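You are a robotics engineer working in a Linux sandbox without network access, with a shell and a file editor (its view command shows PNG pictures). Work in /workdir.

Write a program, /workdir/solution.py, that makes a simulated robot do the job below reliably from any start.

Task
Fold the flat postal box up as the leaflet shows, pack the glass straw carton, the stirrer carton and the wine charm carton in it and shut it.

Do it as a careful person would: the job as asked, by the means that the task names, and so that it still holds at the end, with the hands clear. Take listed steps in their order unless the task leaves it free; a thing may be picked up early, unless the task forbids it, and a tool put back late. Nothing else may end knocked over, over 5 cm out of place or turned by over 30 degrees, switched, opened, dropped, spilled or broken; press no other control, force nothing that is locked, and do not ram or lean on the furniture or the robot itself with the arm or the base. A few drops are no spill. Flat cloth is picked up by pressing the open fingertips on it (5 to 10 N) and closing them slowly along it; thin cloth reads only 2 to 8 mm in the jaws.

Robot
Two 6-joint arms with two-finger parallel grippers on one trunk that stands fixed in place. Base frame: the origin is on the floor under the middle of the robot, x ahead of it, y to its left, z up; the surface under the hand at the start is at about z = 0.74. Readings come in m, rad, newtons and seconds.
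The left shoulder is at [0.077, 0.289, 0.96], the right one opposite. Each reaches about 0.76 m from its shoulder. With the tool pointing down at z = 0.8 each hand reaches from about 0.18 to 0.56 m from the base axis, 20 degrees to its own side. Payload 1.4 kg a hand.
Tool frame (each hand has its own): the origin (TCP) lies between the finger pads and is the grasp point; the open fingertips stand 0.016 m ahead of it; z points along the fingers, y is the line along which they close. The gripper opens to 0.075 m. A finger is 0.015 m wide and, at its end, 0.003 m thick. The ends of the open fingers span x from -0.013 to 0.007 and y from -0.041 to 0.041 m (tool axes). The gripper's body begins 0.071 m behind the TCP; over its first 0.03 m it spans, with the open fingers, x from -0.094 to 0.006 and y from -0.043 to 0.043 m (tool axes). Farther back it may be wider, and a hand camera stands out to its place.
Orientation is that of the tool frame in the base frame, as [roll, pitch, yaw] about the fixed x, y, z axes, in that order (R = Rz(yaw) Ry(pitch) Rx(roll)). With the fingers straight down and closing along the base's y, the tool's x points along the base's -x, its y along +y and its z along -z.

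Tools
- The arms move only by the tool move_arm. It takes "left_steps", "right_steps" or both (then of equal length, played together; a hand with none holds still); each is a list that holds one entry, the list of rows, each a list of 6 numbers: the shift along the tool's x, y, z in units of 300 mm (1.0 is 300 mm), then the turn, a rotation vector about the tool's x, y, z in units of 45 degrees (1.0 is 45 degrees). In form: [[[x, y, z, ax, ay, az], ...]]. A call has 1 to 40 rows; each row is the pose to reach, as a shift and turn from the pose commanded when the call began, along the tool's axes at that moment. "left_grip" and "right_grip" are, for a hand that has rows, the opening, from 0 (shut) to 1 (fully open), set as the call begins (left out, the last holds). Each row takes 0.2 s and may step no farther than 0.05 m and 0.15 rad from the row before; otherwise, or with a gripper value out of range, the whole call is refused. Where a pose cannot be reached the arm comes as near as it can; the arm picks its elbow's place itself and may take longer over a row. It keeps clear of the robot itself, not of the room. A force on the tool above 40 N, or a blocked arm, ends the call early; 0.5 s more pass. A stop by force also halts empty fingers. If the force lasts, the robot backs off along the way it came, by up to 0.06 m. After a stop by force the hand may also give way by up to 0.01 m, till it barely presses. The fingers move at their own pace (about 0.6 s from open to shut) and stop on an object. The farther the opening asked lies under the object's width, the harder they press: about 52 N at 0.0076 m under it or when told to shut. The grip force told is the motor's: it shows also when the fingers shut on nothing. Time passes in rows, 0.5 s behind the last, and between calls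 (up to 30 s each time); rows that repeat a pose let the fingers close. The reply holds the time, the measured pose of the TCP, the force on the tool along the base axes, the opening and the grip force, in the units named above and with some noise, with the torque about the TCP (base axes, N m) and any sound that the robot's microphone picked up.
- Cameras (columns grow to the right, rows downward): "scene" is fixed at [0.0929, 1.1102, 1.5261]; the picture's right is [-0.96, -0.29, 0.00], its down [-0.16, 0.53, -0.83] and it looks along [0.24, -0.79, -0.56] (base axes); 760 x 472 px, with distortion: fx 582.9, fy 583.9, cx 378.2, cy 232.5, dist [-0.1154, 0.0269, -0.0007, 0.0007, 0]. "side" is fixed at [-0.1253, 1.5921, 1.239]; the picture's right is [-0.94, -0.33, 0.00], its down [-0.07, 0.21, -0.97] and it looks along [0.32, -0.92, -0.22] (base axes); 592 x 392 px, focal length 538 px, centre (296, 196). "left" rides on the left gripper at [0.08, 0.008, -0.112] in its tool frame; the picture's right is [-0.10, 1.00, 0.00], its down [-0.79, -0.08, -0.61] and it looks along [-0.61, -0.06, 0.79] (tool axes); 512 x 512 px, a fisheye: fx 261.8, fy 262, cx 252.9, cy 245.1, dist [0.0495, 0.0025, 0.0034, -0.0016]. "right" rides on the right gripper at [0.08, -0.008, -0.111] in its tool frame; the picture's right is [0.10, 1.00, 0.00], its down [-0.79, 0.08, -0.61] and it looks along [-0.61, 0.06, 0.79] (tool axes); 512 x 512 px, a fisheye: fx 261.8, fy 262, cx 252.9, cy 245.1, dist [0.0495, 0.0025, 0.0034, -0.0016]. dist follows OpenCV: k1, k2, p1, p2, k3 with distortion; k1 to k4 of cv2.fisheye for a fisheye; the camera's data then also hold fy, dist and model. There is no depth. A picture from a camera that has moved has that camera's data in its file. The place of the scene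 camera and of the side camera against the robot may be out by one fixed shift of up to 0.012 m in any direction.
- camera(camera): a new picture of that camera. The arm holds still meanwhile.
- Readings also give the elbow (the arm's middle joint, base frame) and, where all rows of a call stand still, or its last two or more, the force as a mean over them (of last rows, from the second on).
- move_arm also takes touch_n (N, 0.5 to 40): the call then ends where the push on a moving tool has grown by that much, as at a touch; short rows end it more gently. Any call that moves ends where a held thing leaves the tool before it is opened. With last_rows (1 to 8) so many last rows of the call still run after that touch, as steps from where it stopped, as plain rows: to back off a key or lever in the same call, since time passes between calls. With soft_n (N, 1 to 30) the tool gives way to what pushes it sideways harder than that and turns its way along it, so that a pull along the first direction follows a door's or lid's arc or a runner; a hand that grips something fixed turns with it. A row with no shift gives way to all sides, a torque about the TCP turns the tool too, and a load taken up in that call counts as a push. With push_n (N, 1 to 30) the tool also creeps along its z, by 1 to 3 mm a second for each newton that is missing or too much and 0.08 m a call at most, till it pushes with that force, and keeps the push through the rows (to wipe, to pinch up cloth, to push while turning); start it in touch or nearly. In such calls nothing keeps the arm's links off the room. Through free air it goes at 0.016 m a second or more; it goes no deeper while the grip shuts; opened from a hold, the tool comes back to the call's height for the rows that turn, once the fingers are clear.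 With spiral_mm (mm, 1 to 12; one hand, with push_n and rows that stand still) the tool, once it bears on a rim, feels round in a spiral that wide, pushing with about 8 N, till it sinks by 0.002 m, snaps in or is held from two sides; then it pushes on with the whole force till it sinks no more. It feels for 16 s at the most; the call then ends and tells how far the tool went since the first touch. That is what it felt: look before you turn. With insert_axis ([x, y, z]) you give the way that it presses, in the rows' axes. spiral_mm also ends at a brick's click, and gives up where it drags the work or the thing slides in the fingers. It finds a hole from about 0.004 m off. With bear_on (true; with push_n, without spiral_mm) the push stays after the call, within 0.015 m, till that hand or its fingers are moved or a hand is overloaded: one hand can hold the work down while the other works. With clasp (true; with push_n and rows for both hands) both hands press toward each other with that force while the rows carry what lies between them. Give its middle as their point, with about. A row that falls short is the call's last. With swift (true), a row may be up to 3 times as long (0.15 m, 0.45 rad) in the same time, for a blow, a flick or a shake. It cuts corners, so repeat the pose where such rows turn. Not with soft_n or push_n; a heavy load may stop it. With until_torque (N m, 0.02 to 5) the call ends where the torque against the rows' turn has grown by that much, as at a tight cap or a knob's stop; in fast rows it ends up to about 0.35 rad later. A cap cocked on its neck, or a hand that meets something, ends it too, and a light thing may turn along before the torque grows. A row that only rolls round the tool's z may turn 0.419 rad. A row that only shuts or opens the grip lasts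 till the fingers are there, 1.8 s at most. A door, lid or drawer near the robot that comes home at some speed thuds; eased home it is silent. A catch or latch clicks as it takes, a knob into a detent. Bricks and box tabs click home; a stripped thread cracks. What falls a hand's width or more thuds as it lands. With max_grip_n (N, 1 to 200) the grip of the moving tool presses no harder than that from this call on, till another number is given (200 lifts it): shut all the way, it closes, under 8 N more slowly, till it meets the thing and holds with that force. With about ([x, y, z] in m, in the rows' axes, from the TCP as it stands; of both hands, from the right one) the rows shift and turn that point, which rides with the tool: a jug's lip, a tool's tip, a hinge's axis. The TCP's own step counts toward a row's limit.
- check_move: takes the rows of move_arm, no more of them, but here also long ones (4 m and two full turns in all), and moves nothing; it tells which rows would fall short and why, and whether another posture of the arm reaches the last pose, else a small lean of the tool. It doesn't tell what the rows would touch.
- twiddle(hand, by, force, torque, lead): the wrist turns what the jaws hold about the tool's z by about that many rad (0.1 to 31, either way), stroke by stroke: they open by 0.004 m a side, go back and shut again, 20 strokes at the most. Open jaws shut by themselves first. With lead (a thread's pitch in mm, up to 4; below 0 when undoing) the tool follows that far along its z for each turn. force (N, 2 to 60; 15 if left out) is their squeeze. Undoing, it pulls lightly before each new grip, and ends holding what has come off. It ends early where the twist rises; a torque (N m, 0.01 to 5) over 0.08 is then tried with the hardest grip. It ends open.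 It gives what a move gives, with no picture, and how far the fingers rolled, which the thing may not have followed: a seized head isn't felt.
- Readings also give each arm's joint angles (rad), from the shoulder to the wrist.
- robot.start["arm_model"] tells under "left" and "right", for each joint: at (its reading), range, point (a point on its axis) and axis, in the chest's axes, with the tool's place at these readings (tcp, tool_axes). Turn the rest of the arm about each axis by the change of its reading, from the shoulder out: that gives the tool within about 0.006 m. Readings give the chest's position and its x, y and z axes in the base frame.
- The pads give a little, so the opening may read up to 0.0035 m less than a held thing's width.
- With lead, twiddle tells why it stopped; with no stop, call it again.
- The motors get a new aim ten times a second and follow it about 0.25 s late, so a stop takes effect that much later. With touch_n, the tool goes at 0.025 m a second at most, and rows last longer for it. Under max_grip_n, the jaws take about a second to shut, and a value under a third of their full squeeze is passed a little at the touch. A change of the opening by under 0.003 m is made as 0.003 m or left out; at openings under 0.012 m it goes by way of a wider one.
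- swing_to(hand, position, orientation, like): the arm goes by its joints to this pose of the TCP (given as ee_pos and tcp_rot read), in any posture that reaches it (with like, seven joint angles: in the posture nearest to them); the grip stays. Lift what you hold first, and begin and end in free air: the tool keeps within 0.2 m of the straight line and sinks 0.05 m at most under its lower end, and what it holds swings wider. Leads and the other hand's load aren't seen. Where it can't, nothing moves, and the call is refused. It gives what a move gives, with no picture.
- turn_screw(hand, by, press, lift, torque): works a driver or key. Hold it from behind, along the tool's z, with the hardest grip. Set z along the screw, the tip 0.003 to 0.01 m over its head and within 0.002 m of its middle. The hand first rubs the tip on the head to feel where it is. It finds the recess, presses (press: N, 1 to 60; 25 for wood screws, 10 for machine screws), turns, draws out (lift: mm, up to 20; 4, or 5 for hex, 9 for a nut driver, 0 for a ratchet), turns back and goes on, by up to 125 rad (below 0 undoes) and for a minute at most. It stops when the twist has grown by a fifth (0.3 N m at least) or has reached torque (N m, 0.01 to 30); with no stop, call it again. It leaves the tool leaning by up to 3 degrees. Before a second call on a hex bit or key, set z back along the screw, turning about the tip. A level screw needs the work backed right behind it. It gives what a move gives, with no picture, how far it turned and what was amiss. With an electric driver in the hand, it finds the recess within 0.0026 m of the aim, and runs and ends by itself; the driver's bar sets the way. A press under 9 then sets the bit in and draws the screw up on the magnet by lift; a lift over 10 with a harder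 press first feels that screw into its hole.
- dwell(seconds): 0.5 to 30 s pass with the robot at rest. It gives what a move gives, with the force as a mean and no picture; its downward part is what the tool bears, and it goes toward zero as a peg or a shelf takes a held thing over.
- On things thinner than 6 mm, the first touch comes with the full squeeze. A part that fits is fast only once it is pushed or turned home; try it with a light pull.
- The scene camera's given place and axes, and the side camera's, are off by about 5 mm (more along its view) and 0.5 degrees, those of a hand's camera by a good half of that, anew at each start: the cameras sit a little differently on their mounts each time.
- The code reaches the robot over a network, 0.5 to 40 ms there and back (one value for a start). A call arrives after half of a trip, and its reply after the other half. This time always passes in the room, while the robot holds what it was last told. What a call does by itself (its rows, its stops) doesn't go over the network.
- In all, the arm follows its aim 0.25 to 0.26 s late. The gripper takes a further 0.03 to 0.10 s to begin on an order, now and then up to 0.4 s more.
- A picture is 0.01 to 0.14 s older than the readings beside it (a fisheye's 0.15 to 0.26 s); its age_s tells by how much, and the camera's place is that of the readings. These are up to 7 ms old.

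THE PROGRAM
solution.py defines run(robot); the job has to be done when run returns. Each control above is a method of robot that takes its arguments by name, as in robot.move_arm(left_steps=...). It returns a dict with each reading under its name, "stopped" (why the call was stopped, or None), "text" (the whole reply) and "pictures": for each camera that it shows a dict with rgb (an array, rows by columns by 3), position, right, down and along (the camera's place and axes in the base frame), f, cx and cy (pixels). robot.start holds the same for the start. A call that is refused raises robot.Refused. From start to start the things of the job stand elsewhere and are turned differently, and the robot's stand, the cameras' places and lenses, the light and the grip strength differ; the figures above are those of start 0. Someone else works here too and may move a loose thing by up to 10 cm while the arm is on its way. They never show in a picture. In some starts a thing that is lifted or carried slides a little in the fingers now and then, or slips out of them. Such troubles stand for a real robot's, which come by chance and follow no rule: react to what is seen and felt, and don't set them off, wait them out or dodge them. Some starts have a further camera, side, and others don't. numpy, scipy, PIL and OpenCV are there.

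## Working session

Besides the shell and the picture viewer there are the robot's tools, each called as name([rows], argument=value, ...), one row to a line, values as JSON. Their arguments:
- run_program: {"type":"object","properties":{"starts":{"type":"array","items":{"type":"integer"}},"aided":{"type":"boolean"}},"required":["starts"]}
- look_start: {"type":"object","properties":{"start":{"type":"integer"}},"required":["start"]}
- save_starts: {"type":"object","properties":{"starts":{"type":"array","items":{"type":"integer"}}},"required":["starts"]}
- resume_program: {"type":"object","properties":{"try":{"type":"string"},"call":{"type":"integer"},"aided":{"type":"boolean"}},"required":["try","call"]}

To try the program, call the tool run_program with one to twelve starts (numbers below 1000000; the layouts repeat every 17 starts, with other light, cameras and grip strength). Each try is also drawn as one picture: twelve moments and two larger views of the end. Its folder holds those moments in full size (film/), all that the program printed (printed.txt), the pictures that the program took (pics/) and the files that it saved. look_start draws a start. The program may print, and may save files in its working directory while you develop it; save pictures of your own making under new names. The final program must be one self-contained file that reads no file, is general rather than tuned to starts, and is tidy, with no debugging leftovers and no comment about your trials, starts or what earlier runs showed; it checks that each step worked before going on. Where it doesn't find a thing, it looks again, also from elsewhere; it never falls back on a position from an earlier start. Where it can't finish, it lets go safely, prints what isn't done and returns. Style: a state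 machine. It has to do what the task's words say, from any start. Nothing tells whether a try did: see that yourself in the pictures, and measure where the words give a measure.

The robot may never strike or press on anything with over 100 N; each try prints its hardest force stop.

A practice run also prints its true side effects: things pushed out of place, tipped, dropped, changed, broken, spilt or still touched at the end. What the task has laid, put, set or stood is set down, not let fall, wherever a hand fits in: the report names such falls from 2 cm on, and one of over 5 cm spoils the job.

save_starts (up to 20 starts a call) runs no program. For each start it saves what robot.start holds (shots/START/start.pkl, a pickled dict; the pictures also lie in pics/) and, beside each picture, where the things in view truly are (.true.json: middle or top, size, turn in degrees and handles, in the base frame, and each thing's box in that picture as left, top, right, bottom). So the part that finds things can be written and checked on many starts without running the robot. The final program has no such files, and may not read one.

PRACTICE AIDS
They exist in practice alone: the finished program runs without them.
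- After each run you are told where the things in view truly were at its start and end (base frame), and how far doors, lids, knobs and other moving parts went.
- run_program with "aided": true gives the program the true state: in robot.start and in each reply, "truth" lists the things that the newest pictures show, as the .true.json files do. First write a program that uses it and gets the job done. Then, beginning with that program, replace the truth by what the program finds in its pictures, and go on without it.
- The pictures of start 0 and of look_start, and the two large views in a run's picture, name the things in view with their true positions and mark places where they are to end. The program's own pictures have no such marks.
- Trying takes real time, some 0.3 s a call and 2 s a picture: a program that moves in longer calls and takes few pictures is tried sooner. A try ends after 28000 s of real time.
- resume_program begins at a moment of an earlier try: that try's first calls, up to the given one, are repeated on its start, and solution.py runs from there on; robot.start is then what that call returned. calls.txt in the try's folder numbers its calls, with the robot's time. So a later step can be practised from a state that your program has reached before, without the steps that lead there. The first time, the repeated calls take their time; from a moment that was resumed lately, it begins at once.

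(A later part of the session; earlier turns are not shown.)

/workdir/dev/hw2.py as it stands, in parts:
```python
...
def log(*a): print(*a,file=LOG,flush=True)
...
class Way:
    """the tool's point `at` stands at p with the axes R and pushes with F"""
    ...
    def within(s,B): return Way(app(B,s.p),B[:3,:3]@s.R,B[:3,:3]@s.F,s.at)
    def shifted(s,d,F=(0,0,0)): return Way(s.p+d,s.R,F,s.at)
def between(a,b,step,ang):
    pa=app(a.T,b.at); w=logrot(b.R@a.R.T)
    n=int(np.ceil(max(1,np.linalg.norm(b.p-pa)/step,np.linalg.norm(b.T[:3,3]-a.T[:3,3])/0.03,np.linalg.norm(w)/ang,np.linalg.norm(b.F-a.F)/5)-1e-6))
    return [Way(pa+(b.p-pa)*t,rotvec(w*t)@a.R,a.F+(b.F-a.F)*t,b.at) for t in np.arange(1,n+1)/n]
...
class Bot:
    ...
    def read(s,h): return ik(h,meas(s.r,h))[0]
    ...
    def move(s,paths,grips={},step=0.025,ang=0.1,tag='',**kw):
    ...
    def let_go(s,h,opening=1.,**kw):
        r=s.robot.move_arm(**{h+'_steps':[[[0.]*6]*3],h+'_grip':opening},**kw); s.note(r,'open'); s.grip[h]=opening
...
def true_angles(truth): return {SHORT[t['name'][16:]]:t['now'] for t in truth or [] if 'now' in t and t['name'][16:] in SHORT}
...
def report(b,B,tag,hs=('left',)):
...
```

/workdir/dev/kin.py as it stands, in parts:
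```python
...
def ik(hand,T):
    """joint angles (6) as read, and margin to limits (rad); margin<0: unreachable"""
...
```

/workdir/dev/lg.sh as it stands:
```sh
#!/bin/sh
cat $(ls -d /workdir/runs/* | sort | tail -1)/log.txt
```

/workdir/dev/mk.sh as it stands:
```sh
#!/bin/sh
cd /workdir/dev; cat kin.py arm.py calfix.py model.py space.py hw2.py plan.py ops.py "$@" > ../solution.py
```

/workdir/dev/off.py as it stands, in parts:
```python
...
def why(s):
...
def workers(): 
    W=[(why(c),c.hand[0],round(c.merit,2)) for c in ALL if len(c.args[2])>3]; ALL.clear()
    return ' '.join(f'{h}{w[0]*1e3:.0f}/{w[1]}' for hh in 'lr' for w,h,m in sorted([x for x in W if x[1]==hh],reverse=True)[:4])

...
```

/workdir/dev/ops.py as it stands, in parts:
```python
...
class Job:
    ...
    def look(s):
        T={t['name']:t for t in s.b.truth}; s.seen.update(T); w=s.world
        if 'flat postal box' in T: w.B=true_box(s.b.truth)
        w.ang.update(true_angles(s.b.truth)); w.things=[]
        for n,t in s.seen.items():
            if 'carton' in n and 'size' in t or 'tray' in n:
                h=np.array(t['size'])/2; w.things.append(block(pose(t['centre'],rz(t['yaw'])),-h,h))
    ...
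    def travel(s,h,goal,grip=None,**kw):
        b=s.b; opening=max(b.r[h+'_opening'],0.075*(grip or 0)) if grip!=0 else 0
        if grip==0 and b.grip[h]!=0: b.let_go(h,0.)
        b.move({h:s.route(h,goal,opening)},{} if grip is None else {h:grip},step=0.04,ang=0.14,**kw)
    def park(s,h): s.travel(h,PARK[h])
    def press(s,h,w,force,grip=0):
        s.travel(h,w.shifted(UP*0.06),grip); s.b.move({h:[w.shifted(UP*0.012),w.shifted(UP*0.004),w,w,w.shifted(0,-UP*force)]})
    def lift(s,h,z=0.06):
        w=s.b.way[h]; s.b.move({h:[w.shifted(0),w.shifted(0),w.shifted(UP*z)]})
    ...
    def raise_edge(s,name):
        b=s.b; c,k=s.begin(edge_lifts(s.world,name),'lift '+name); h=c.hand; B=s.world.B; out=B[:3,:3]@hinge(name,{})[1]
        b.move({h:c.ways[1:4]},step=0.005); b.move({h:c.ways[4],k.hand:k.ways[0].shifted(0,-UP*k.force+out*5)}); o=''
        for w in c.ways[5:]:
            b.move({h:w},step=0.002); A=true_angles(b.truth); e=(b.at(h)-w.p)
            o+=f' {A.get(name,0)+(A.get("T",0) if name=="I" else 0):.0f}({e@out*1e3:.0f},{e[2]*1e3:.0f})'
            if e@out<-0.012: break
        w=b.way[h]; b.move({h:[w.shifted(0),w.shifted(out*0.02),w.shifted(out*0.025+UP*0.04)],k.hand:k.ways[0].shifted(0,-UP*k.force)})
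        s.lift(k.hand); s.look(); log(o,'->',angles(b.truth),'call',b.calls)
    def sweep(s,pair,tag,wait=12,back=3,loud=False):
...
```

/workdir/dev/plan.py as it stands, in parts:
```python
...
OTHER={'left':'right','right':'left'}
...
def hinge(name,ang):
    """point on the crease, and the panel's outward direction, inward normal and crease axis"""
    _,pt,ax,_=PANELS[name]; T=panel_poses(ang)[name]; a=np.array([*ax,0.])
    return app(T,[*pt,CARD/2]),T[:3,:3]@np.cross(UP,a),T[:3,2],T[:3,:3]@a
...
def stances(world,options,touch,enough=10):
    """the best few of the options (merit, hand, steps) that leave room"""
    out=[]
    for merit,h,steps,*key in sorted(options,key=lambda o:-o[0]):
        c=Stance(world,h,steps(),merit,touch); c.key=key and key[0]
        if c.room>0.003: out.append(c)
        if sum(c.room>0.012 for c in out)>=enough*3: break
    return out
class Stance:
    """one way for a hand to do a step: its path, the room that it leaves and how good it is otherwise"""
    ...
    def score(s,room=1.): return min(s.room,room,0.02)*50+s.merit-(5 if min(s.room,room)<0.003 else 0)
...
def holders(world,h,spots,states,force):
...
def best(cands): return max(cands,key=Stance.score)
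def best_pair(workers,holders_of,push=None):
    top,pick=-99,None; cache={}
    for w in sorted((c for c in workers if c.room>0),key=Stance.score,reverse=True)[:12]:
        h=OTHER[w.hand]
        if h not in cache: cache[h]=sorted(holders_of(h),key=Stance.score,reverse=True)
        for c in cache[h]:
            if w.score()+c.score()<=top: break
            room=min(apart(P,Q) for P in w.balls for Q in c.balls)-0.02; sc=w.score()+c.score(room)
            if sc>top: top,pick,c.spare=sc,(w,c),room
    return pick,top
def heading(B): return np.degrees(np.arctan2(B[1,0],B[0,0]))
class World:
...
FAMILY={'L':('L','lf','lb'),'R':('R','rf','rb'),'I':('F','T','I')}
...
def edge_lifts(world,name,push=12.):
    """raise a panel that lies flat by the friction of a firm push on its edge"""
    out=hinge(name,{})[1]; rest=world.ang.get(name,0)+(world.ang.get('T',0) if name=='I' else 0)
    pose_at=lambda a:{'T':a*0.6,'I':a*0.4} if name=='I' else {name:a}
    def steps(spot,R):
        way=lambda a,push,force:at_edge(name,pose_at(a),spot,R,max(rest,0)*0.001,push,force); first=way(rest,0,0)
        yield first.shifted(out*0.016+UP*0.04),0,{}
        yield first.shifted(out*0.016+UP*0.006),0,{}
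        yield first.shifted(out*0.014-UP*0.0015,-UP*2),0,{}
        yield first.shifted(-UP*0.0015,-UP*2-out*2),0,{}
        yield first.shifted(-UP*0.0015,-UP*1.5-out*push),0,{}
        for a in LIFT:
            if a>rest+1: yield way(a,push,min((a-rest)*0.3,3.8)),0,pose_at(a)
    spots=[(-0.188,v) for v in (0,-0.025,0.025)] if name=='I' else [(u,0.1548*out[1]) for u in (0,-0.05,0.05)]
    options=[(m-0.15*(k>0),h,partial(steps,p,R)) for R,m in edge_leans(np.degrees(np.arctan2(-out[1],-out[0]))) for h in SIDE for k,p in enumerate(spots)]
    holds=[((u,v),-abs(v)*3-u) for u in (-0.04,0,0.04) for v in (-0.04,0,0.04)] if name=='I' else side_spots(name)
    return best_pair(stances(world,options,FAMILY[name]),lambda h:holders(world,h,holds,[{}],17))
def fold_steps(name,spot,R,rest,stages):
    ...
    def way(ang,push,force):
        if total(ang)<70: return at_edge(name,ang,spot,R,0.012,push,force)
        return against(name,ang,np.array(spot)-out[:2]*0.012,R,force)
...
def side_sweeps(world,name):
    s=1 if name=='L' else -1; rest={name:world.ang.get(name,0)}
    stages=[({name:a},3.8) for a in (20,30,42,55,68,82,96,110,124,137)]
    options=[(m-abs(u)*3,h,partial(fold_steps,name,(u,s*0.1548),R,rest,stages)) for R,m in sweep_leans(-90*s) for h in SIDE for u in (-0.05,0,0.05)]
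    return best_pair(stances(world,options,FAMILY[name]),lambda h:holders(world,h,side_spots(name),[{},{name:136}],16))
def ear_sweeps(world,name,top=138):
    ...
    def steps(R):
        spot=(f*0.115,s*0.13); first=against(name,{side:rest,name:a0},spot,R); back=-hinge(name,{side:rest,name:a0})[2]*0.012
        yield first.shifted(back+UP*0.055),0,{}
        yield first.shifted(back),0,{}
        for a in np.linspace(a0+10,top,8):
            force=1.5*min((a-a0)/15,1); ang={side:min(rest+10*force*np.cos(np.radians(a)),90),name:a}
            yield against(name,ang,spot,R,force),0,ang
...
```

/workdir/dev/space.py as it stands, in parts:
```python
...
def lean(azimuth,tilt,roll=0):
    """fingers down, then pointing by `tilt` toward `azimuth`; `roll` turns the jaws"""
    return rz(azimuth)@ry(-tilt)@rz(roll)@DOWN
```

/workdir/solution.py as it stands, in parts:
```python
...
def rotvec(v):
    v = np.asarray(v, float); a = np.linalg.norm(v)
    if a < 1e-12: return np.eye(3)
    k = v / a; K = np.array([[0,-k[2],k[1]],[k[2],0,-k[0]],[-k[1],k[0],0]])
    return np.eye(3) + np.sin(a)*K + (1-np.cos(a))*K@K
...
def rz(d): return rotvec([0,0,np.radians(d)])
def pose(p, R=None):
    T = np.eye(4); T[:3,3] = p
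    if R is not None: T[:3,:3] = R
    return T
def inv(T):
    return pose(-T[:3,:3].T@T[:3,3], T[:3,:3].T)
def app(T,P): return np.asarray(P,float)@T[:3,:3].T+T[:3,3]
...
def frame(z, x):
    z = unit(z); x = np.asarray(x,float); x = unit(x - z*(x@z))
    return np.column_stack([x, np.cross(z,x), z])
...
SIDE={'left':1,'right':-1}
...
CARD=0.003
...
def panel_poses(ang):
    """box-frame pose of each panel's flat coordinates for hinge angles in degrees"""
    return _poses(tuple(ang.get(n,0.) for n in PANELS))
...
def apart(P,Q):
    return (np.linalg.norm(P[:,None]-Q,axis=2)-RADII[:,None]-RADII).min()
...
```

View /workdir/v/leaf.png

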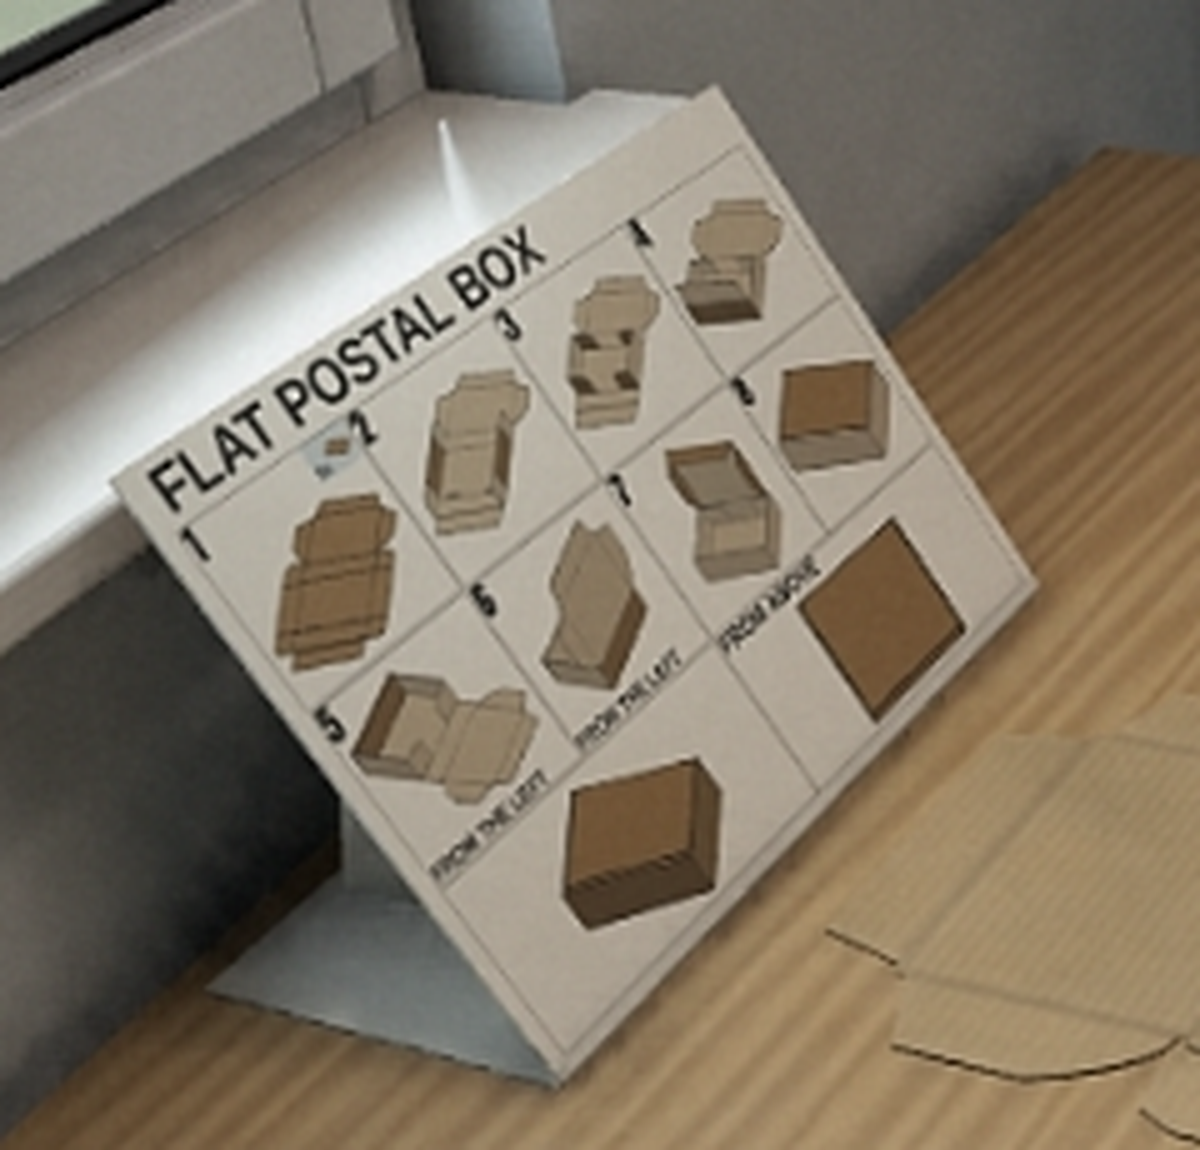

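View /workdir/v/all0.png

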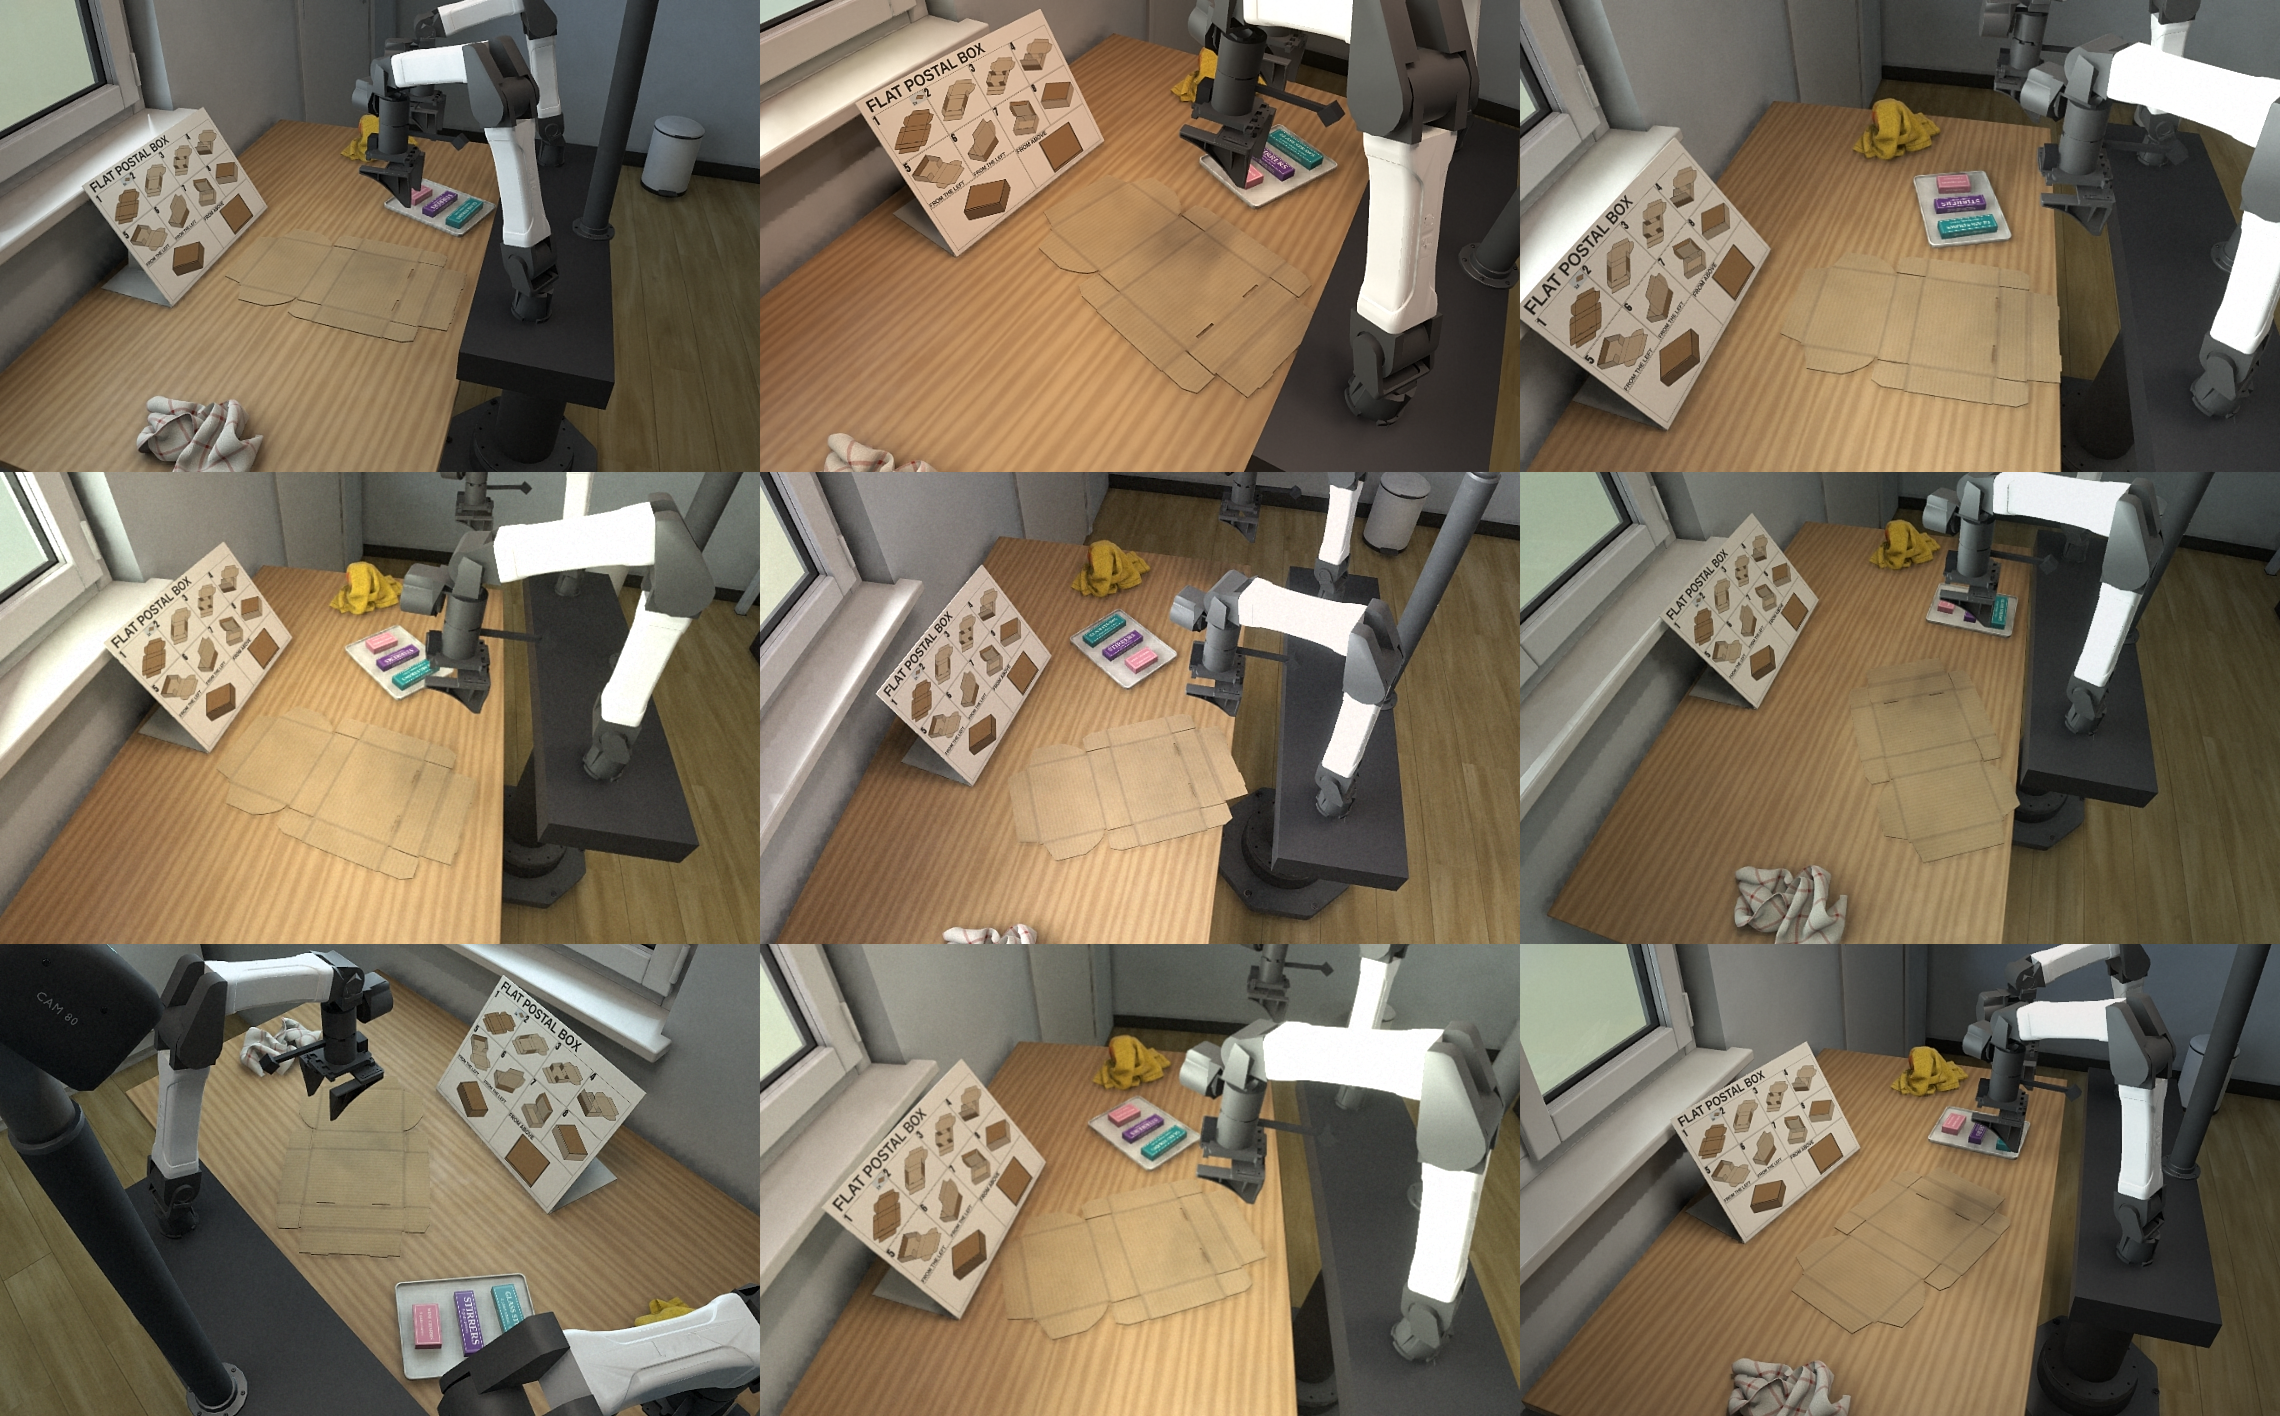

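```bash
cd /workdir/dev; python3 - <<'E'
import re
s=open('plan.py').read()
s=s.replace("def best_pair(workers,holders_of,push=None):","def best_pair(workers,holders_of,line=None):")
s=s.replace("""            room=min(apart(P,Q) for P in w.balls for Q in c.balls)-0.02; sc=w.score()+c.score(room)
""","""            off=0 if line is None else abs((w.ways[3].p-c.ways[0].p)@line)
            if w.score()+c.score()-off*60<=top: continue
            room=min(apart(P,Q) for P in w.balls for Q in c.balls)-0.02; sc=w.score()+c.score(room)-off*60
""")
s=s.replace("lambda h:holders(world,h,holds,[{}],17))","lambda h:holders(world,h,holds,[{}],17),world.B[:3,:3]@hinge(name,{})[3])")
s=s.replace("for u in (-0.04,0,0.04) for v in (-0.04,0,0.04)] if name=='I'","for u in (-0.04,0,0.04) for v in (-0.025,0,0.025)] if name=='I'")
s+='''
def pinch(name,ang,spot,slant,flip):
    """the jaws hold a panel by its faces; the fingers point at its crease, turned by `slant` in its plane"""
    _,d,n,_=hinge(name,ang); z=rotvec(n*np.radians(slant))@-d
    return Way(app(panel_poses(ang)[name],[*spot,CARD/2]),frame(z,np.cross(n*flip,z)),at=np.zeros(3))
def blend(B0,B1,t):
    turn=(heading(B1)-heading(B0)+180)%360-180
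    return pose(B0[:3,3]+(B1[:3,3]-B0[:3,3])*t,rz(heading(B0)+turn*t))
def slides(world,goal,walls):
    """take the box by a wall and slide it to the goal"""
    out=[]
    for name,h,u,slant,flip in product(walls,SIDE,(0,-0.03,0.03),(0,-25,25),(1,-1)):
        s=1 if name=='L' else -1; w=pinch(name,world.ang,(u,s*0.138),slant,flip); back=-w.R[:,2]*0.05
        a=Stance(world,h,[(w.shifted(back),0.035,{}),(w,0.035,{})],-abs(u)*3-abs(slant)/100,(name,))
        for t in np.linspace(0,1,9)[1:]:
            if a.room<0: break
            c=Stance(World(blend(world.B,goal,t),world.ang,world.things),h,[(w,0.003,{})]+[(w.shifted(back),0.035,{})]*int(t==1),0,(name,))
            a.room=min(a.room,c.room); a.ways+=c.ways
        out.append(a)
    return best(out)
'''
open('plan.py','w').write(s)
s=open('ops.py').read()
s=s.replace("b.move({h:c.ways[4],k.hand:k.ways[0].shifted(0,-UP*k.force+out*5)}); o=''","b.move({k.hand:k.ways[0].shifted(0,-UP*k.force+out*3)}); b.move({h:c.ways[4]}); o=''")
s=s.replace("b.move({h:[w.shifted(0),w.shifted(out*0.02),w.shifted(out*0.025+UP*0.04)],k.hand:k.ways[0].shifted(0,-UP*k.force)})","b.move({h:[w.shifted(0),w.shifted(out*0.02),w.shifted(out*0.025+UP*0.04)]})")
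s+='''    def slide(s,goal,walls):
        b=s.b; c=slides(s.world,goal,walls); h=c.hand; log('slide',h,f'{c.score():.1f} {c.room*1e3:.0f}')
        s.park(OTHER[h]); s.travel(h,c.ways[0],0.45); b.move({h:c.ways[1]},step=0.012); b.let_go(h,0.)
        b.move({h:[w.shifted(UP*0.003) for w in c.ways[2:-1]]+[c.ways[-2]]},step=0.015,ang=0.08); b.let_go(h,0.45); b.move({h:c.ways[-1]}); s.look()
        report(b,goal,'slid',(h,)); log('call',b.calls)
'''
open('ops.py','w').write(s)
s=open('hw2.py').read()
s=s.replace("np.linalg.norm(b.F-a.F)/5)","np.linalg.norm(b.F-a.F)/3)")
open('hw2.py','w').write(s)
E
cat > e1.py <<'E'
def experiment(b):
    j=Job(b); j.look(); w=j.world
    for n in 'LR':
        for k in range(3):
            if w.ang.get(n,0)<4: j.raise_edge(n)
        j.sweep(side_sweeps(w,n),n)
    for e in ('lf','rf','lb','rb'): j.sweep(ear_sweeps(w,e),e)
    j.slide(pose([0.42,0.2,TABLE],rz(60)),'LR')
    j.raise_edge('I')
E
./mk.sh e1.py; python3 -c "
import ast;ast.parse(open('/workdir/solution.py').read())"; cat > t1.py <<'E'
from off import *
B=pose([0.393,0.166,0.74],rz(-2)); A=dict(L=80,R=80,lf=80,rf=80,lb=80,rb=80)
c=slides(World(B,A),pose([0.42,0.2,TABLE],rz(60)),'LR'); print(c.hand,c.room,c.score(),len(c.ways))
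for n in 'LR':
    (c,k),top=edge_lifts(World(B,{}),n); print(top,app(inv(B),c.ways[3].p),app(inv(B),k.ways[0].p))
B=pose([0.42,0.2,TABLE],rz(60)); (c,k),top=edge_lifts(World(B,A),'I'); print(c.hand,top,app(inv(B),c.ways[3].p),app(inv(B),k.ways[0].p))
E
time python3 t1.py
```

```text
left 0.028692526215229032 1.0 11
2.3899999999999997 [ 0.      0.1548 -0.0002] [ 0.    -0.04   0.001]
2.5700000000000003 [ 0.     -0.1548 -0.0002] [0.    0.01  0.001]
left -5.464170363537936 [-0.188   0.     -0.0012] [-0.04   0.     0.001]
real	0m2.846s
user	0m2.904s
sys	0m0.030s
```

```bash
cd /workdir/dev; cat > t1.py <<'E'
from off import *
A=dict(L=80,R=80,lf=80,rf=80,lb=80,rb=80)
for a in (30,45,60,75,90):
    B=pose([0.42,0.2,TABLE],rz(a)); (c,k),top=edge_lifts(World(B,A),'I'); print(a,c.hand,top,c.room,k.room,k.spare,app(inv(B),c.ways[3].p),app(inv(B),k.ways[0].p)); print(why(c),why(k),workers())
E
time python3 t1.py
```

```text
30 right 2.168831774759594 0.02431307900276003 0.03523501600351757 0.03142301263487937 [-0.188  -0.      0.0003] [-0.04   0.     0.001]
(np.float64(0.02431307900276003), 'table2') (np.float64(0.03523501600351757), 'rf0:b34') l41/slab1 l35/slab1 l35/slab0 l31/I3:b30 r33/slab1 r26/table2 r26/table2 r26/table2
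45 left -5.925742128476706 0.02384031849519133 0.005773903546581749 -0.04331117725813946 [-0.188  -0.025  -0.0002] [-0.04  -0.025  0.001]
(np.float64(0.02384031849519133), 'slab0') (np.float64(0.005773903546581749), 'rf0:b34') l63/lf3:b41 l61/slab0 l57/slab1 l57/slab1 r43/slab1 r32/slab0 r31/slab1 r28/ik13:J6
60 left -5.464170363537936 0.0372366652876383 0.004435780650391095 -0.03624961721757575 [-0.188   0.     -0.0012] [-0.04   0.     0.001]
(np.float64(0.0372366652876383), 'ik0:J4') (np.float64(0.004435780650391095), 'lf0:b36') l67/rf3:b41 l65/lf3:b41 l65/lf3:b41 l62/ik0:J4 r44/slab1 r43/ik0:J6 r31/table3 r2/slab1
75 right 2.6399999999999992 0.031336343485848905 0.022271198399208967 0.033951554126451566 [-0.188   0.     -0.0002] [-0.04   0.     0.001]
(np.float64(0.031336343485848905), 'ik13:J6') (np.float64(0.022271198399208967), 'rf0:b31') l67/lf3:b41 l60/ik0:J4 l60/ik0:J4 l57/ik13:J6 r66/ik13:Jreach r36/ik13:J6 r31/ik13:J6 r27/ik13:J6
90 right 2.6399999999999992 0.03720822416601688 0.02140211897164922 0.028204999732602005 [-0.188   0.     -0.0002] [-0.04   0.     0.001]
(np.float64(0.03720822416601688), 'ik13:Jreach') (np.float64(0.02140211897164922), 'rf0:b28') l52/ik0:Jreach l51/ik13:J6 l48/ik0:Jreach l48/ik0:Jreach r57/ik13:Jreach r39/ik13:J6 r37/ik13:Jreach r35/ik13:J6
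real	0m10.285s
user	0m10.441s
sys	0m0.044s
```

```bash
cd /workdir/dev; python3 - <<'E'
s=open('plan.py').read()
s=s.replace("""        c=Stance(world,h,steps(),merit,touch); c.key=key and key[0]
        if c.room>0.003: out.append(c)
        if sum(c.room>0.012 for c in out)>=enough*3: break
""","""        if sum(c.room>0.012 and c.hand==h for c in out)>=enough*2: continue
        c=Stance(world,h,steps(),merit,touch); c.key=key and key[0]
        if c.room>0.003: out.append(c)
""")
s=s.replace("""    for w in sorted((c for c in workers if c.room>0),key=Stance.score,reverse=True)[:12]:
""","""    ranked=sorted(workers,key=Stance.score,reverse=True)
    for w in [c for h in SIDE for c in [c for c in ranked if c.hand==h][:12]]:
""")
open('plan.py','w').write(s)
E
python3 t1.py | grep -v float; ./mk.sh e1.py
```

```text
30 right 2.168831774759594 0.02431307900276003 0.03523501600351757 0.03142301263487937 [-0.188  -0.      0.0003] [-0.04   0.     0.001]
45 right 2.3607930410913767 0.027765010332477847 0.03224010205551994 0.05493286935065035 [-0.188  -0.     -0.0011] [-0.04  -0.     0.001]
60 right 2.426545190342977 0.042735938989952205 0.024782191440904173 0.02992095234341993 [-0.188   0.      0.0003] [-0.04   0.     0.001]
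75 right 2.6399999999999992 0.031336343485848905 0.022271198399208967 0.033951554126451566 [-0.188   0.     -0.0002] [-0.04   0.     0.001]
90 right 2.6399999999999992 0.03720822416601688 0.02140211897164922 0.028204999732602005 [-0.188   0.     -0.0002] [-0.04   0.     0.001]
```

run_program(starts=[0], aided=true)

```text
start 0: the program ran to its end; ended at 413 s after 186 calls; force stops 0; side effects: order tray is still touched; picture: runs/025_start0/film.png
truly, at the start (base frame, m): flat postal box middle [0.393, 0.166, 0.741], turned -92.0 degrees; glass straw carton middle [0.25, -0.158, 0.753], turned 71.0 degrees; flat postal box inside top [0.395, 0.166, 0.743], turned -92.0 degrees; stirrer carton middle [0.319, -0.185, 0.753], turned 68.0 degrees; wine charm carton middle [0.387, -0.213, 0.754], turned 65.0 degrees; white order tray middle [0.319, -0.185, 0.746], turned 68.0 degrees; flat postal box front wall middle [0.29, 0.169, 0.741], turned to -0.0 degrees (shut 90.0, open 0.0); flat postal box wall top middle [0.26, 0.17, 0.741], turned to -0.0 degrees (shut 90.0, open 0.0); flat postal box right front ear middle [0.287, 0.041, 0.741], turned to -0.0 degrees (shut 90.0, open 0.0); flat postal box inner wall middle [0.231, 0.171, 0.741], turned to 0.0 degrees (shut 90.0, open 0.0); flat postal box right side middle [0.39, 0.038, 0.741], turned to 0.0 degrees (shut 90.0, open 0.0); flat postal box left front ear middle [0.295, 0.297, 0.741], turned to -0.0 degrees (shut 90.0, open 0.0); flat postal box back wall middle [0.497, 0.162, 0.741], turned to -0.0 degrees (shut 90.0, open 0.0); flat postal box left side middle [0.397, 0.294, 0.741], turned to 0.0 degrees (shut 90.0, open 0.0); flat postal box right back ear middle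 [0.492, 0.035, 0.741], turned to 0.0 degrees (shut 90.0, open 0.0); flat postal box left back ear middle [0.5, 0.29, 0.741], turned to 0.0 degrees (shut 90.0, open 0.0)
truly, at the end (base frame, m): flat postal box middle [0.39, 0.174, 0.742], turned -95.0 degrees; glass straw carton middle [0.248, -0.172, 0.753], turned 74.0 degrees; flat postal box inside top [0.391, 0.174, 0.743], turned -95.0 degrees; stirrer carton middle [0.319, -0.196, 0.753], turned 71.0 degrees; wine charm carton middle [0.388, -0.22, 0.754], turned 68.0 degrees; flat postal box right side middle [0.378, 0.046, 0.742], turned to -0.0 degrees (shut 90.0, open 0.0); flat postal box right back ear middle [0.48, 0.037, 0.742], turned to 0.0 degrees (shut 90.0, open 0.0); flat postal box right front ear middle [0.276, 0.055, 0.742], turned to 0.0 degrees (shut 90.0, open 0.0); flat postal box back wall middle [0.493, 0.165, 0.742], turned to 0.0 degrees (shut 90.0, open 0.0); flat postal box right lid wing middle [0.583, 0.039, 0.742], turned to -0.0 degrees (shut 90.0, open 0.0); flat postal box front wall middle [0.287, 0.183, 0.742], turned to 0.0 degrees (shut 90.0, open 0.0); flat postal box wall top middle [0.257, 0.186, 0.742], turned to 0.3 degrees (shut 90.0, open 0.0); white order tray middle [0.319, -0.197, 0.746], turned 71.0 degrees; flat postal box inner wall middle [0.228, 0.188, 0.742], turned to -0.0 degrees (shut 90.0, open 0.0); flat postal box lid middle [0.59, 0.156, 0.742], turned to -0.0 degrees (shut 90.0, open 0.0); flat postal box left front ear middle [0.299, 0.31, 0.742], turned to 0.0 degrees (shut 90.0, open 0.0)
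truly, parts that move: flat postal box front wall turns from 90 (shut) to 0 (open) degrees: -0 at the start, -0 to 0.2 on the way, 0 at the end; flat postal box wall top turns from 90 (shut) to 0 (open) degrees: -0 at the start, -0 to 0.3 on the way, 0.3 at the end; flat postal box right front ear turns from 90 (shut) to 0 (open) degrees: -0 at the start, -0.1 to -0 on the way, 0 at the end; flat postal box inner wall turns from 90 (shut) to 0 (open) degrees: 0 at the start, 0 to 0 on the way, -0 at the end; flat postal box right side turns from 90 (shut) to 0 (open) degrees: 0 at the start, 0 to 5.1 on the way, -0 at the end; flat postal box left front ear turns from 90 (shut) to 0 (open) degrees: -0 at the start, -0.2 to 0.2 on the way, 0 at the end; flat postal box back wall turns from 90 (shut) to 0 (open) degrees: -0 at the start, -0 to 0.1 on the way, 0 at the end; flat postal box left side turns from 90 (shut) to 0 (open) degrees: 0 at the start, 0 to 11.8 on the way, 0 at the end
```

```bash
cd /workdir/dev; ./lg.sh
```

```text
lift L left score 2.4 rooms 61 23 46 F 17 z [ 0.  0. -1.] hold [ 0.    -0.04   0.001]
 1(-2,-1) 3(-2,-3) 4(-2,-4) 9(-2,-3) 11(-2,-3) 0(-54,5) ->  call 17
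lift L left score 2.4 rooms 61 23 46 F 17 z [ 0.  0. -1.] hold [ 0.    -0.04   0.001]
 1(-2,-2) 2(-3,-3) 5(-3,-3) 8(-3,-4) 9(-2,-6) 12(-1,-7) 0(-54,3) ->  call 33
lift L left score 2.4 rooms 61 23 46 F 17 z [ 0.  0. -1.] hold [-0.    -0.04   0.001]
 0(-2,-3) 2(-2,-4) 4(-2,-4) 7(-2,-4) 10(-2,-6) 12(-1,-6) 0(-54,2) ->  call 49
L left score 2.2 rooms 35 34 37 F 16 z [ 0.     -0.5299 -0.848 ] hold [-0.05   0.02   0.001]
 0 0 0 0 0 0 0 0 0 0 0 0
held t=119 | l (-5 62 29) e(-5 -10 -1) F(0 1 -1) g0 | r (-48 24 8) e(2 4 7) F(-1 -1 -16) g0 | box 1 1 1 0 0 
->  call 68
lift R right score 2.6 rooms 31 79 24 F 17 z [ 0.  0. -1.] hold [0.    0.01  0.001]
 5(-3,2) 0(-48,26) ->  call 79
lift R right score 2.6 rooms 27 79 24 F 17 z [ 0.  0. -1.] hold [0.    0.01  0.001]
 5(-2,2) 0(-46,25) ->  call 90
lift R right score 2.6 rooms 24 65 28 F 17 z [ 0.  0. -1.] hold [ 0.    -0.02   0.001]
 5(0,3) 1(-47,22) ->  call 101
R right score 2.3 rooms 35 50 23 F 16 z [ 0.      0.5299 -0.848 ] hold [0.05  0.01  0.001]
 1 1 1 1 1 1 1 1 1 1 1 1
held t=237 | l (50 10 1) e(-0 0 -0) F(-0 -0 -15) g0 | r (-6 -70 25) e(-6 2 -6) F(0 -0 -0) g0 | box -0 0 1 -0 0 
->  call 120
lf left score 1.1 rooms 29 33 24 F 10 z [ 0.  0. -1.] hold [0.05  0.    0.001]
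 -0 -0 -0 -0 -0 -0 -0 -0 -0
held t=277 | l (-40 134 26) e(5 -1 -1) F(-1 1 1) g0 | r (52 3 8) e(2 3 7) F(-0 -0 -11) g0 | box 1 0 1 -0 0 
->  call 136
rf right score 1.2 rooms 20 73 44 F 10 z [ 0.  0. -1.] hold [0.05  0.05  0.001]
 -0 -0 -0 -0 -0 -0 -0 -0 -0
held t=320 | l (50 49 1) e(0 -1 0) F(0 -0 -10) g0 | r (-40 -136 27) e(5 -1 0) F(0 0 -2) g0 | box 0 -0 1 -0 0 
->  call 152
lb left score 0.7 rooms 6 31 21 F 10 z [ 0.  0. -1.] hold [-0.11   0.     0.001]
 -0 -0 -0 -0 -0 -0 -0 -0 -0
held t=358 | l (39 134 21) e(-7 -1 -6) F(0 0 1) g0 | r (-111 2 6) e(-1 2 5) F(0 1 -12) g0 | box 0 -0 1 -0 0 
->  call 168
rb right score 0.2 rooms 10 79 60 F 10 z [ 0.171   0.4698 -0.866 ] hold [0.    0.05  0.001]
 -0 0 0 0 0 0 0 0 0
held t=400 | l (-2 48 1) e(-2 -2 0) F(1 0 -11) g0 | r (36 -138 18) e(-11 -2 -10) F(0 0 1) g0 | box 0 -0 1 -0 0 
->  call 184
slide right -5.5 -3
HALT  ['right hand out of reach, approached as far as the arm can: row 31 (row 31: joint 4, 5 at its end (1 is at the shoulder); short by 0.008 m and 0.035 rad)']
calls 186
```

```bash
cd /workdir/dev; cat > e1.py <<'E'
def experiment(b):
    j=Job(b); j.look(); w=j.world
    for name,h in (('R','right'),('L','left')):
        j.look(); B=w.B; k=OTHER[h]; out=hinge(name,{})[1]; o3=B[:3,:3]@out; s=out[1]
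        j.park(h); hold=Way([0,0.01*s,0.001],lean(0,0,0) if k=='left' else lean(50,18,0)).within(B); j.press(k,hold,17)
        az=np.degrees(np.arctan2(-out[1],-out[0]))
        faces={'back':(lean(az,0,180),0,[0.0065,0,0.015]),'belly':(lean(az,0,0),0,[-0.005,0,0.015])}
        R=lean(0,0,0); y=np.sign(R[:,1]@-out)
        faces['outer']=(R,0,[0,y*0.003,0.015])
        for t in (5,12): faces[f'pad{t}']=(rotvec(np.cross(out,UP)*np.radians(-t))@R,1,[0,-y*0.0375,0.015])
        for tag,(R,g,at) in faces.items():
            at=np.array(at); e=np.array([0,0.1548*s,0]); W=lambda d,z,F=(0,0,0):Way(e+out*d+UP*z,R,F,at).within(B)
            if ik(h,W(0,0).T)[1]<0.03: log(name,tag,'no reach'); continue
            j.travel(h,W(0.015,0.04),g)
            for H in (6,9):
                b.move({h:[W(0.015,0.04),W(0.015,0.006),W(0.014,-0.001,-UP*2),W(0,-0.001,-UP*2-out*2),W(0,-0.001,-UP*2-out*H)]},step=0.008)
                f0=np.array(b.r[h+'_contact_force']); o=f'{name} {tag} H={H} read({f0@o3:.1f} {f0[2]:.1f}) e({(b.at(h)-b.way[h].p)@o3*1e3:.0f} {(b.at(h)[2]-TABLE)*1e3:.1f}):'
                for z in np.arange(0.001,0.016,0.002):
                    b.move({h:W(0,z,UP*z*(300-H*19)-out*H)}); a=true_angles(b.truth)[name]; d=(b.at(h)-b.way[h].p)@o3
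                    o+=f' {a:.1f}/{(b.at(h)[2]-TABLE)*1e3:.0f}'
                    if d<-0.01 or a>11: break
                log(o); b.move({h:[b.way[h].shifted(0),W(0.015,0.03)]})
        j.lift(k)
E
python3 - <<'E'
from off import *
out=np.array([0,-1,0.]); R=lean(0,0,0); y=np.sign(R[:,1]@-out); R2=rotvec(np.cross(out,UP)*np.radians(-12))@R; print(R2@[0,-y*0.0375,0.015],R2@[0,y*0.0375,0.015], lean(90,0,180)[:,0],lean(90,0,0)[:,0])
E
./mk.sh e1.py
```

```text
[ 0.     -0.0336 -0.0225] [ 0.      0.0398 -0.0069] [0. 1. 0.] [-0. -1.  0.]
```

run_program(starts=[0], aided=true)

```text
start 0: the program ran to its end; ended at 13 s after 6 calls; force stops 0; side effects: postal box is still touched; picture: runs/026_start0/film.png
truly, at the start (base frame, m): flat postal box middle [0.393, 0.166, 0.741], turned -92.0 degrees; glass straw carton middle [0.25, -0.158, 0.753], turned 71.0 degrees; flat postal box inside top [0.395, 0.166, 0.743], turned -92.0 degrees; stirrer carton middle [0.319, -0.185, 0.753], turned 68.0 degrees; wine charm carton middle [0.387, -0.213, 0.754], turned 65.0 degrees; white order tray middle [0.319, -0.185, 0.746], turned 68.0 degrees; flat postal box front wall middle [0.29, 0.169, 0.741], turned to -0.0 degrees (shut 90.0, open 0.0); flat postal box wall top middle [0.26, 0.17, 0.741], turned to -0.0 degrees (shut 90.0, open 0.0); flat postal box right front ear middle [0.287, 0.041, 0.741], turned to -0.0 degrees (shut 90.0, open 0.0); flat postal box inner wall middle [0.231, 0.171, 0.741], turned to 0.0 degrees (shut 90.0, open 0.0); flat postal box right side middle [0.39, 0.038, 0.741], turned to 0.0 degrees (shut 90.0, open 0.0); flat postal box left front ear middle [0.295, 0.297, 0.741], turned to -0.0 degrees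 (shut 90.0, open 0.0); flat postal box back wall middle [0.497, 0.162, 0.741], turned to -0.0 degrees (shut 90.0, open 0.0); flat postal box left side middle [0.397, 0.294, 0.741], turned to 0.0 degrees (shut 90.0, open 0.0); flat postal box right back ear middle [0.492, 0.035, 0.741], turned to 0.0 degrees (shut 90.0, open 0.0); flat postal box left back ear middle [0.5, 0.29, 0.741], turned to 0.0 degrees (shut 90.0, open 0.0)
truly, at the end (base frame, m): flat postal box middle [0.393, 0.166, 0.741], turned -92.0 degrees; glass straw carton middle [0.25, -0.158, 0.753], turned 71.0 degrees; flat postal box inside top [0.395, 0.166, 0.743], turned -92.0 degrees; stirrer carton middle [0.319, -0.185, 0.753], turned 68.0 degrees; wine charm carton middle [0.387, -0.213, 0.754], turned 65.0 degrees; flat postal box right side middle [0.39, 0.038, 0.741], turned to 0.0 degrees (shut 90.0, open 0.0); flat postal box back wall middle [0.497, 0.162, 0.741], turned to 0.0 degrees (shut 90.0, open 0.0); flat postal box front wall middle [0.29, 0.169, 0.741], turned to 0.0 degrees (shut 90.0, open 0.0); flat postal box right back ear middle [0.492, 0.035, 0.741], turned to 0.0 degrees (shut 90.0, open 0.0); flat postal box wall top middle [0.26, 0.17, 0.742], turned to -0.0 degrees (shut 90.0, open 0.0); flat postal box right front ear middle [0.287, 0.041, 0.742], turned to 0.0 degrees (shut 90.0, open 0.0); flat postal box left side middle [0.397, 0.294, 0.741], turned to 0.0 degrees (shut 90.0, open 0.0); flat postal box inner wall middle [0.231, 0.171, 0.742], turned to -0.0 degrees (shut 90.0, open 0.0); flat postal box left back ear middle [0.5, 0.29, 0.741], turned to 0.0 degrees (shut 90.0, open 0.0); flat postal box left front ear middle [0.295, 0.297, 0.742], turned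 to -0.0 degrees (shut 90.0, open 0.0); white order tray middle [0.319, -0.185, 0.746], turned 68.0 degrees
truly, parts that move: flat postal box front wall turns from 90 (shut) to 0 (open) degrees: -0 at the start, -0 to -0 on the way, 0 at the end; flat postal box wall top turns from 90 (shut) to 0 (open) degrees: -0 at the start, -0 to -0 on the way, -0 at the end; flat postal box right front ear turns from 90 (shut) to 0 (open) degrees: -0 at the start, -0 to -0 on the way, 0 at the end; flat postal box inner wall turns from 90 (shut) to 0 (open) degrees: 0 at the start, 0 to 0 on the way, -0 at the end; flat postal box right side turns from 90 (shut) to 0 (open) degrees: 0 at the start, 0 to 0 on the way, 0 at the end; flat postal box left front ear turns from 90 (shut) to 0 (open) degrees: -0 at the start, -0 to -0 on the way, -0 at the end; flat postal box back wall turns from 90 (shut) to 0 (open) degrees: -0 at the start, -0 to -0 on the way, 0 at the end; flat postal box left side turns from 90 (shut) to 0 (open) degrees: 0 at the start, 0 to 0 on the way, 0 at the end
```

```bash
cd /workdir/dev; ./lg.sh
```

```text
R back no reach
HALT  ['right hand out of reach, approached as far as the arm can: row 16 (row 16: the arm would meet the other arm; short by 0.018 m and 0.07 rad)']
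calls 6
```

```bash
cd /workdir/dev; cat > e1.py <<'E'
def trial_plan(w,name,h,tag):
    out=hinge(name,{})[1]; s=out[1]; az=np.degrees(np.arctan2(-out[1],-out[0])); e=np.array([0,0.1548*s,0]); opts=[]
    if tag=='back': F=[(lean(az,0,180),0,[0.0065,0,0.015])]
    elif tag=='belly': F=[(lean(az,0,0),0,[-0.005,0,0.015])]
    else:
        F=[]
        for r in (0,180):
            R=lean(0,0,r); y=np.sign(R[:,1]@-out)
            F.append((R,0,[0,y*0.003,0.015]) if tag=='outer' else (rotvec(np.cross(out,UP)*np.radians(-int(tag[3:])))@R,1,[0,-y*0.0375,0.015]))
    for R,g,at in F:
        def steps(R=R,g=g,at=at):
            for d,z in ((0.015,0.04),(0.015,0),(0,0),(0,0),(-0.03,0)): yield Way(e+out*d+UP*z,R,at=at),g*0.075,{}
        opts.append((0,h,steps,g))
    return best_pair(stances(w,opts,FAMILY[name]+('floor',)),lambda k:holders(w,k,[((0,s*v),3*v) for v in (-0.04,-0.02,0)],[{}],17))
def experiment(b):
    j=Job(b); j.look(); w=j.world
    for name,h in (('R','right'),('L','left')):
        for tag in ('back','belly','outer','pad5','pad12'):
            j.look(); B=w.B; o3=B[:3,:3]@hinge(name,{})[1]; pair,top=trial_plan(w,name,h,tag)
            if top<-1: log(name,tag,'no reach'); continue
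            c,k=pair; j.park(h); j.press(k.hand,k.ways[0],k.force); j.travel(h,c.ways[0],c.key); W=lambda d,z,F=(0,0,0):c.ways[2].shifted(o3*d+UP*z,F)
            for H in (6,9):
                b.move({h:[W(0.015,0.04),W(0.015,0.006),W(0.014,-0.001,-UP*2),W(0,-0.001,-UP*2-o3*2),W(0,-0.001,-UP*2-o3*H)]},step=0.008)
                f0=np.array(b.r[h+'_contact_force']); o=f'{name} {tag} H={H} read({f0@o3:.1f} {f0[2]:.1f}) e({(b.at(h)-b.way[h].p)@o3*1e3:.0f} {(b.at(h)[2]-TABLE)*1e3:.1f}):'
                for z in np.arange(0.001,0.016,0.002):
                    b.move({h:W(0,z,UP*z*(300-H*19)-o3*H)}); a=true_angles(b.truth)[name]; d=(b.at(h)-b.way[h].p)@o3
                    o+=f' {a:.1f}/{(b.at(h)[2]-TABLE)*1e3:.0f}'
                    if d<-0.01 or a>11: break
                log(o); b.move({h:[b.way[h].shifted(0),W(0.015,0.03)]})
            j.lift(k.hand)
E
cat > t1.py <<'E'
from off import *
exec(open('e1.py').read())
w=World(pose([0.393,0.166,0.74],rz(-2)))
for name,h in (('R','right'),('L','left')):
    for tag in ('back','belly','outer','pad5','pad12'): print(name,tag,trial_plan(w,name,h,tag)[1])
E
python3 t1.py; ./mk.sh e1.py
```

```text
R back -99
R belly 1.79
R outer 1.9100000000000001
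R pad5 1.3353712722002513
R pad12 1.825
L back 1.705
L belly 1.705
L outer 1.79
L pad5 1.7650000000000001
L pad12 1.7650000000000001
```

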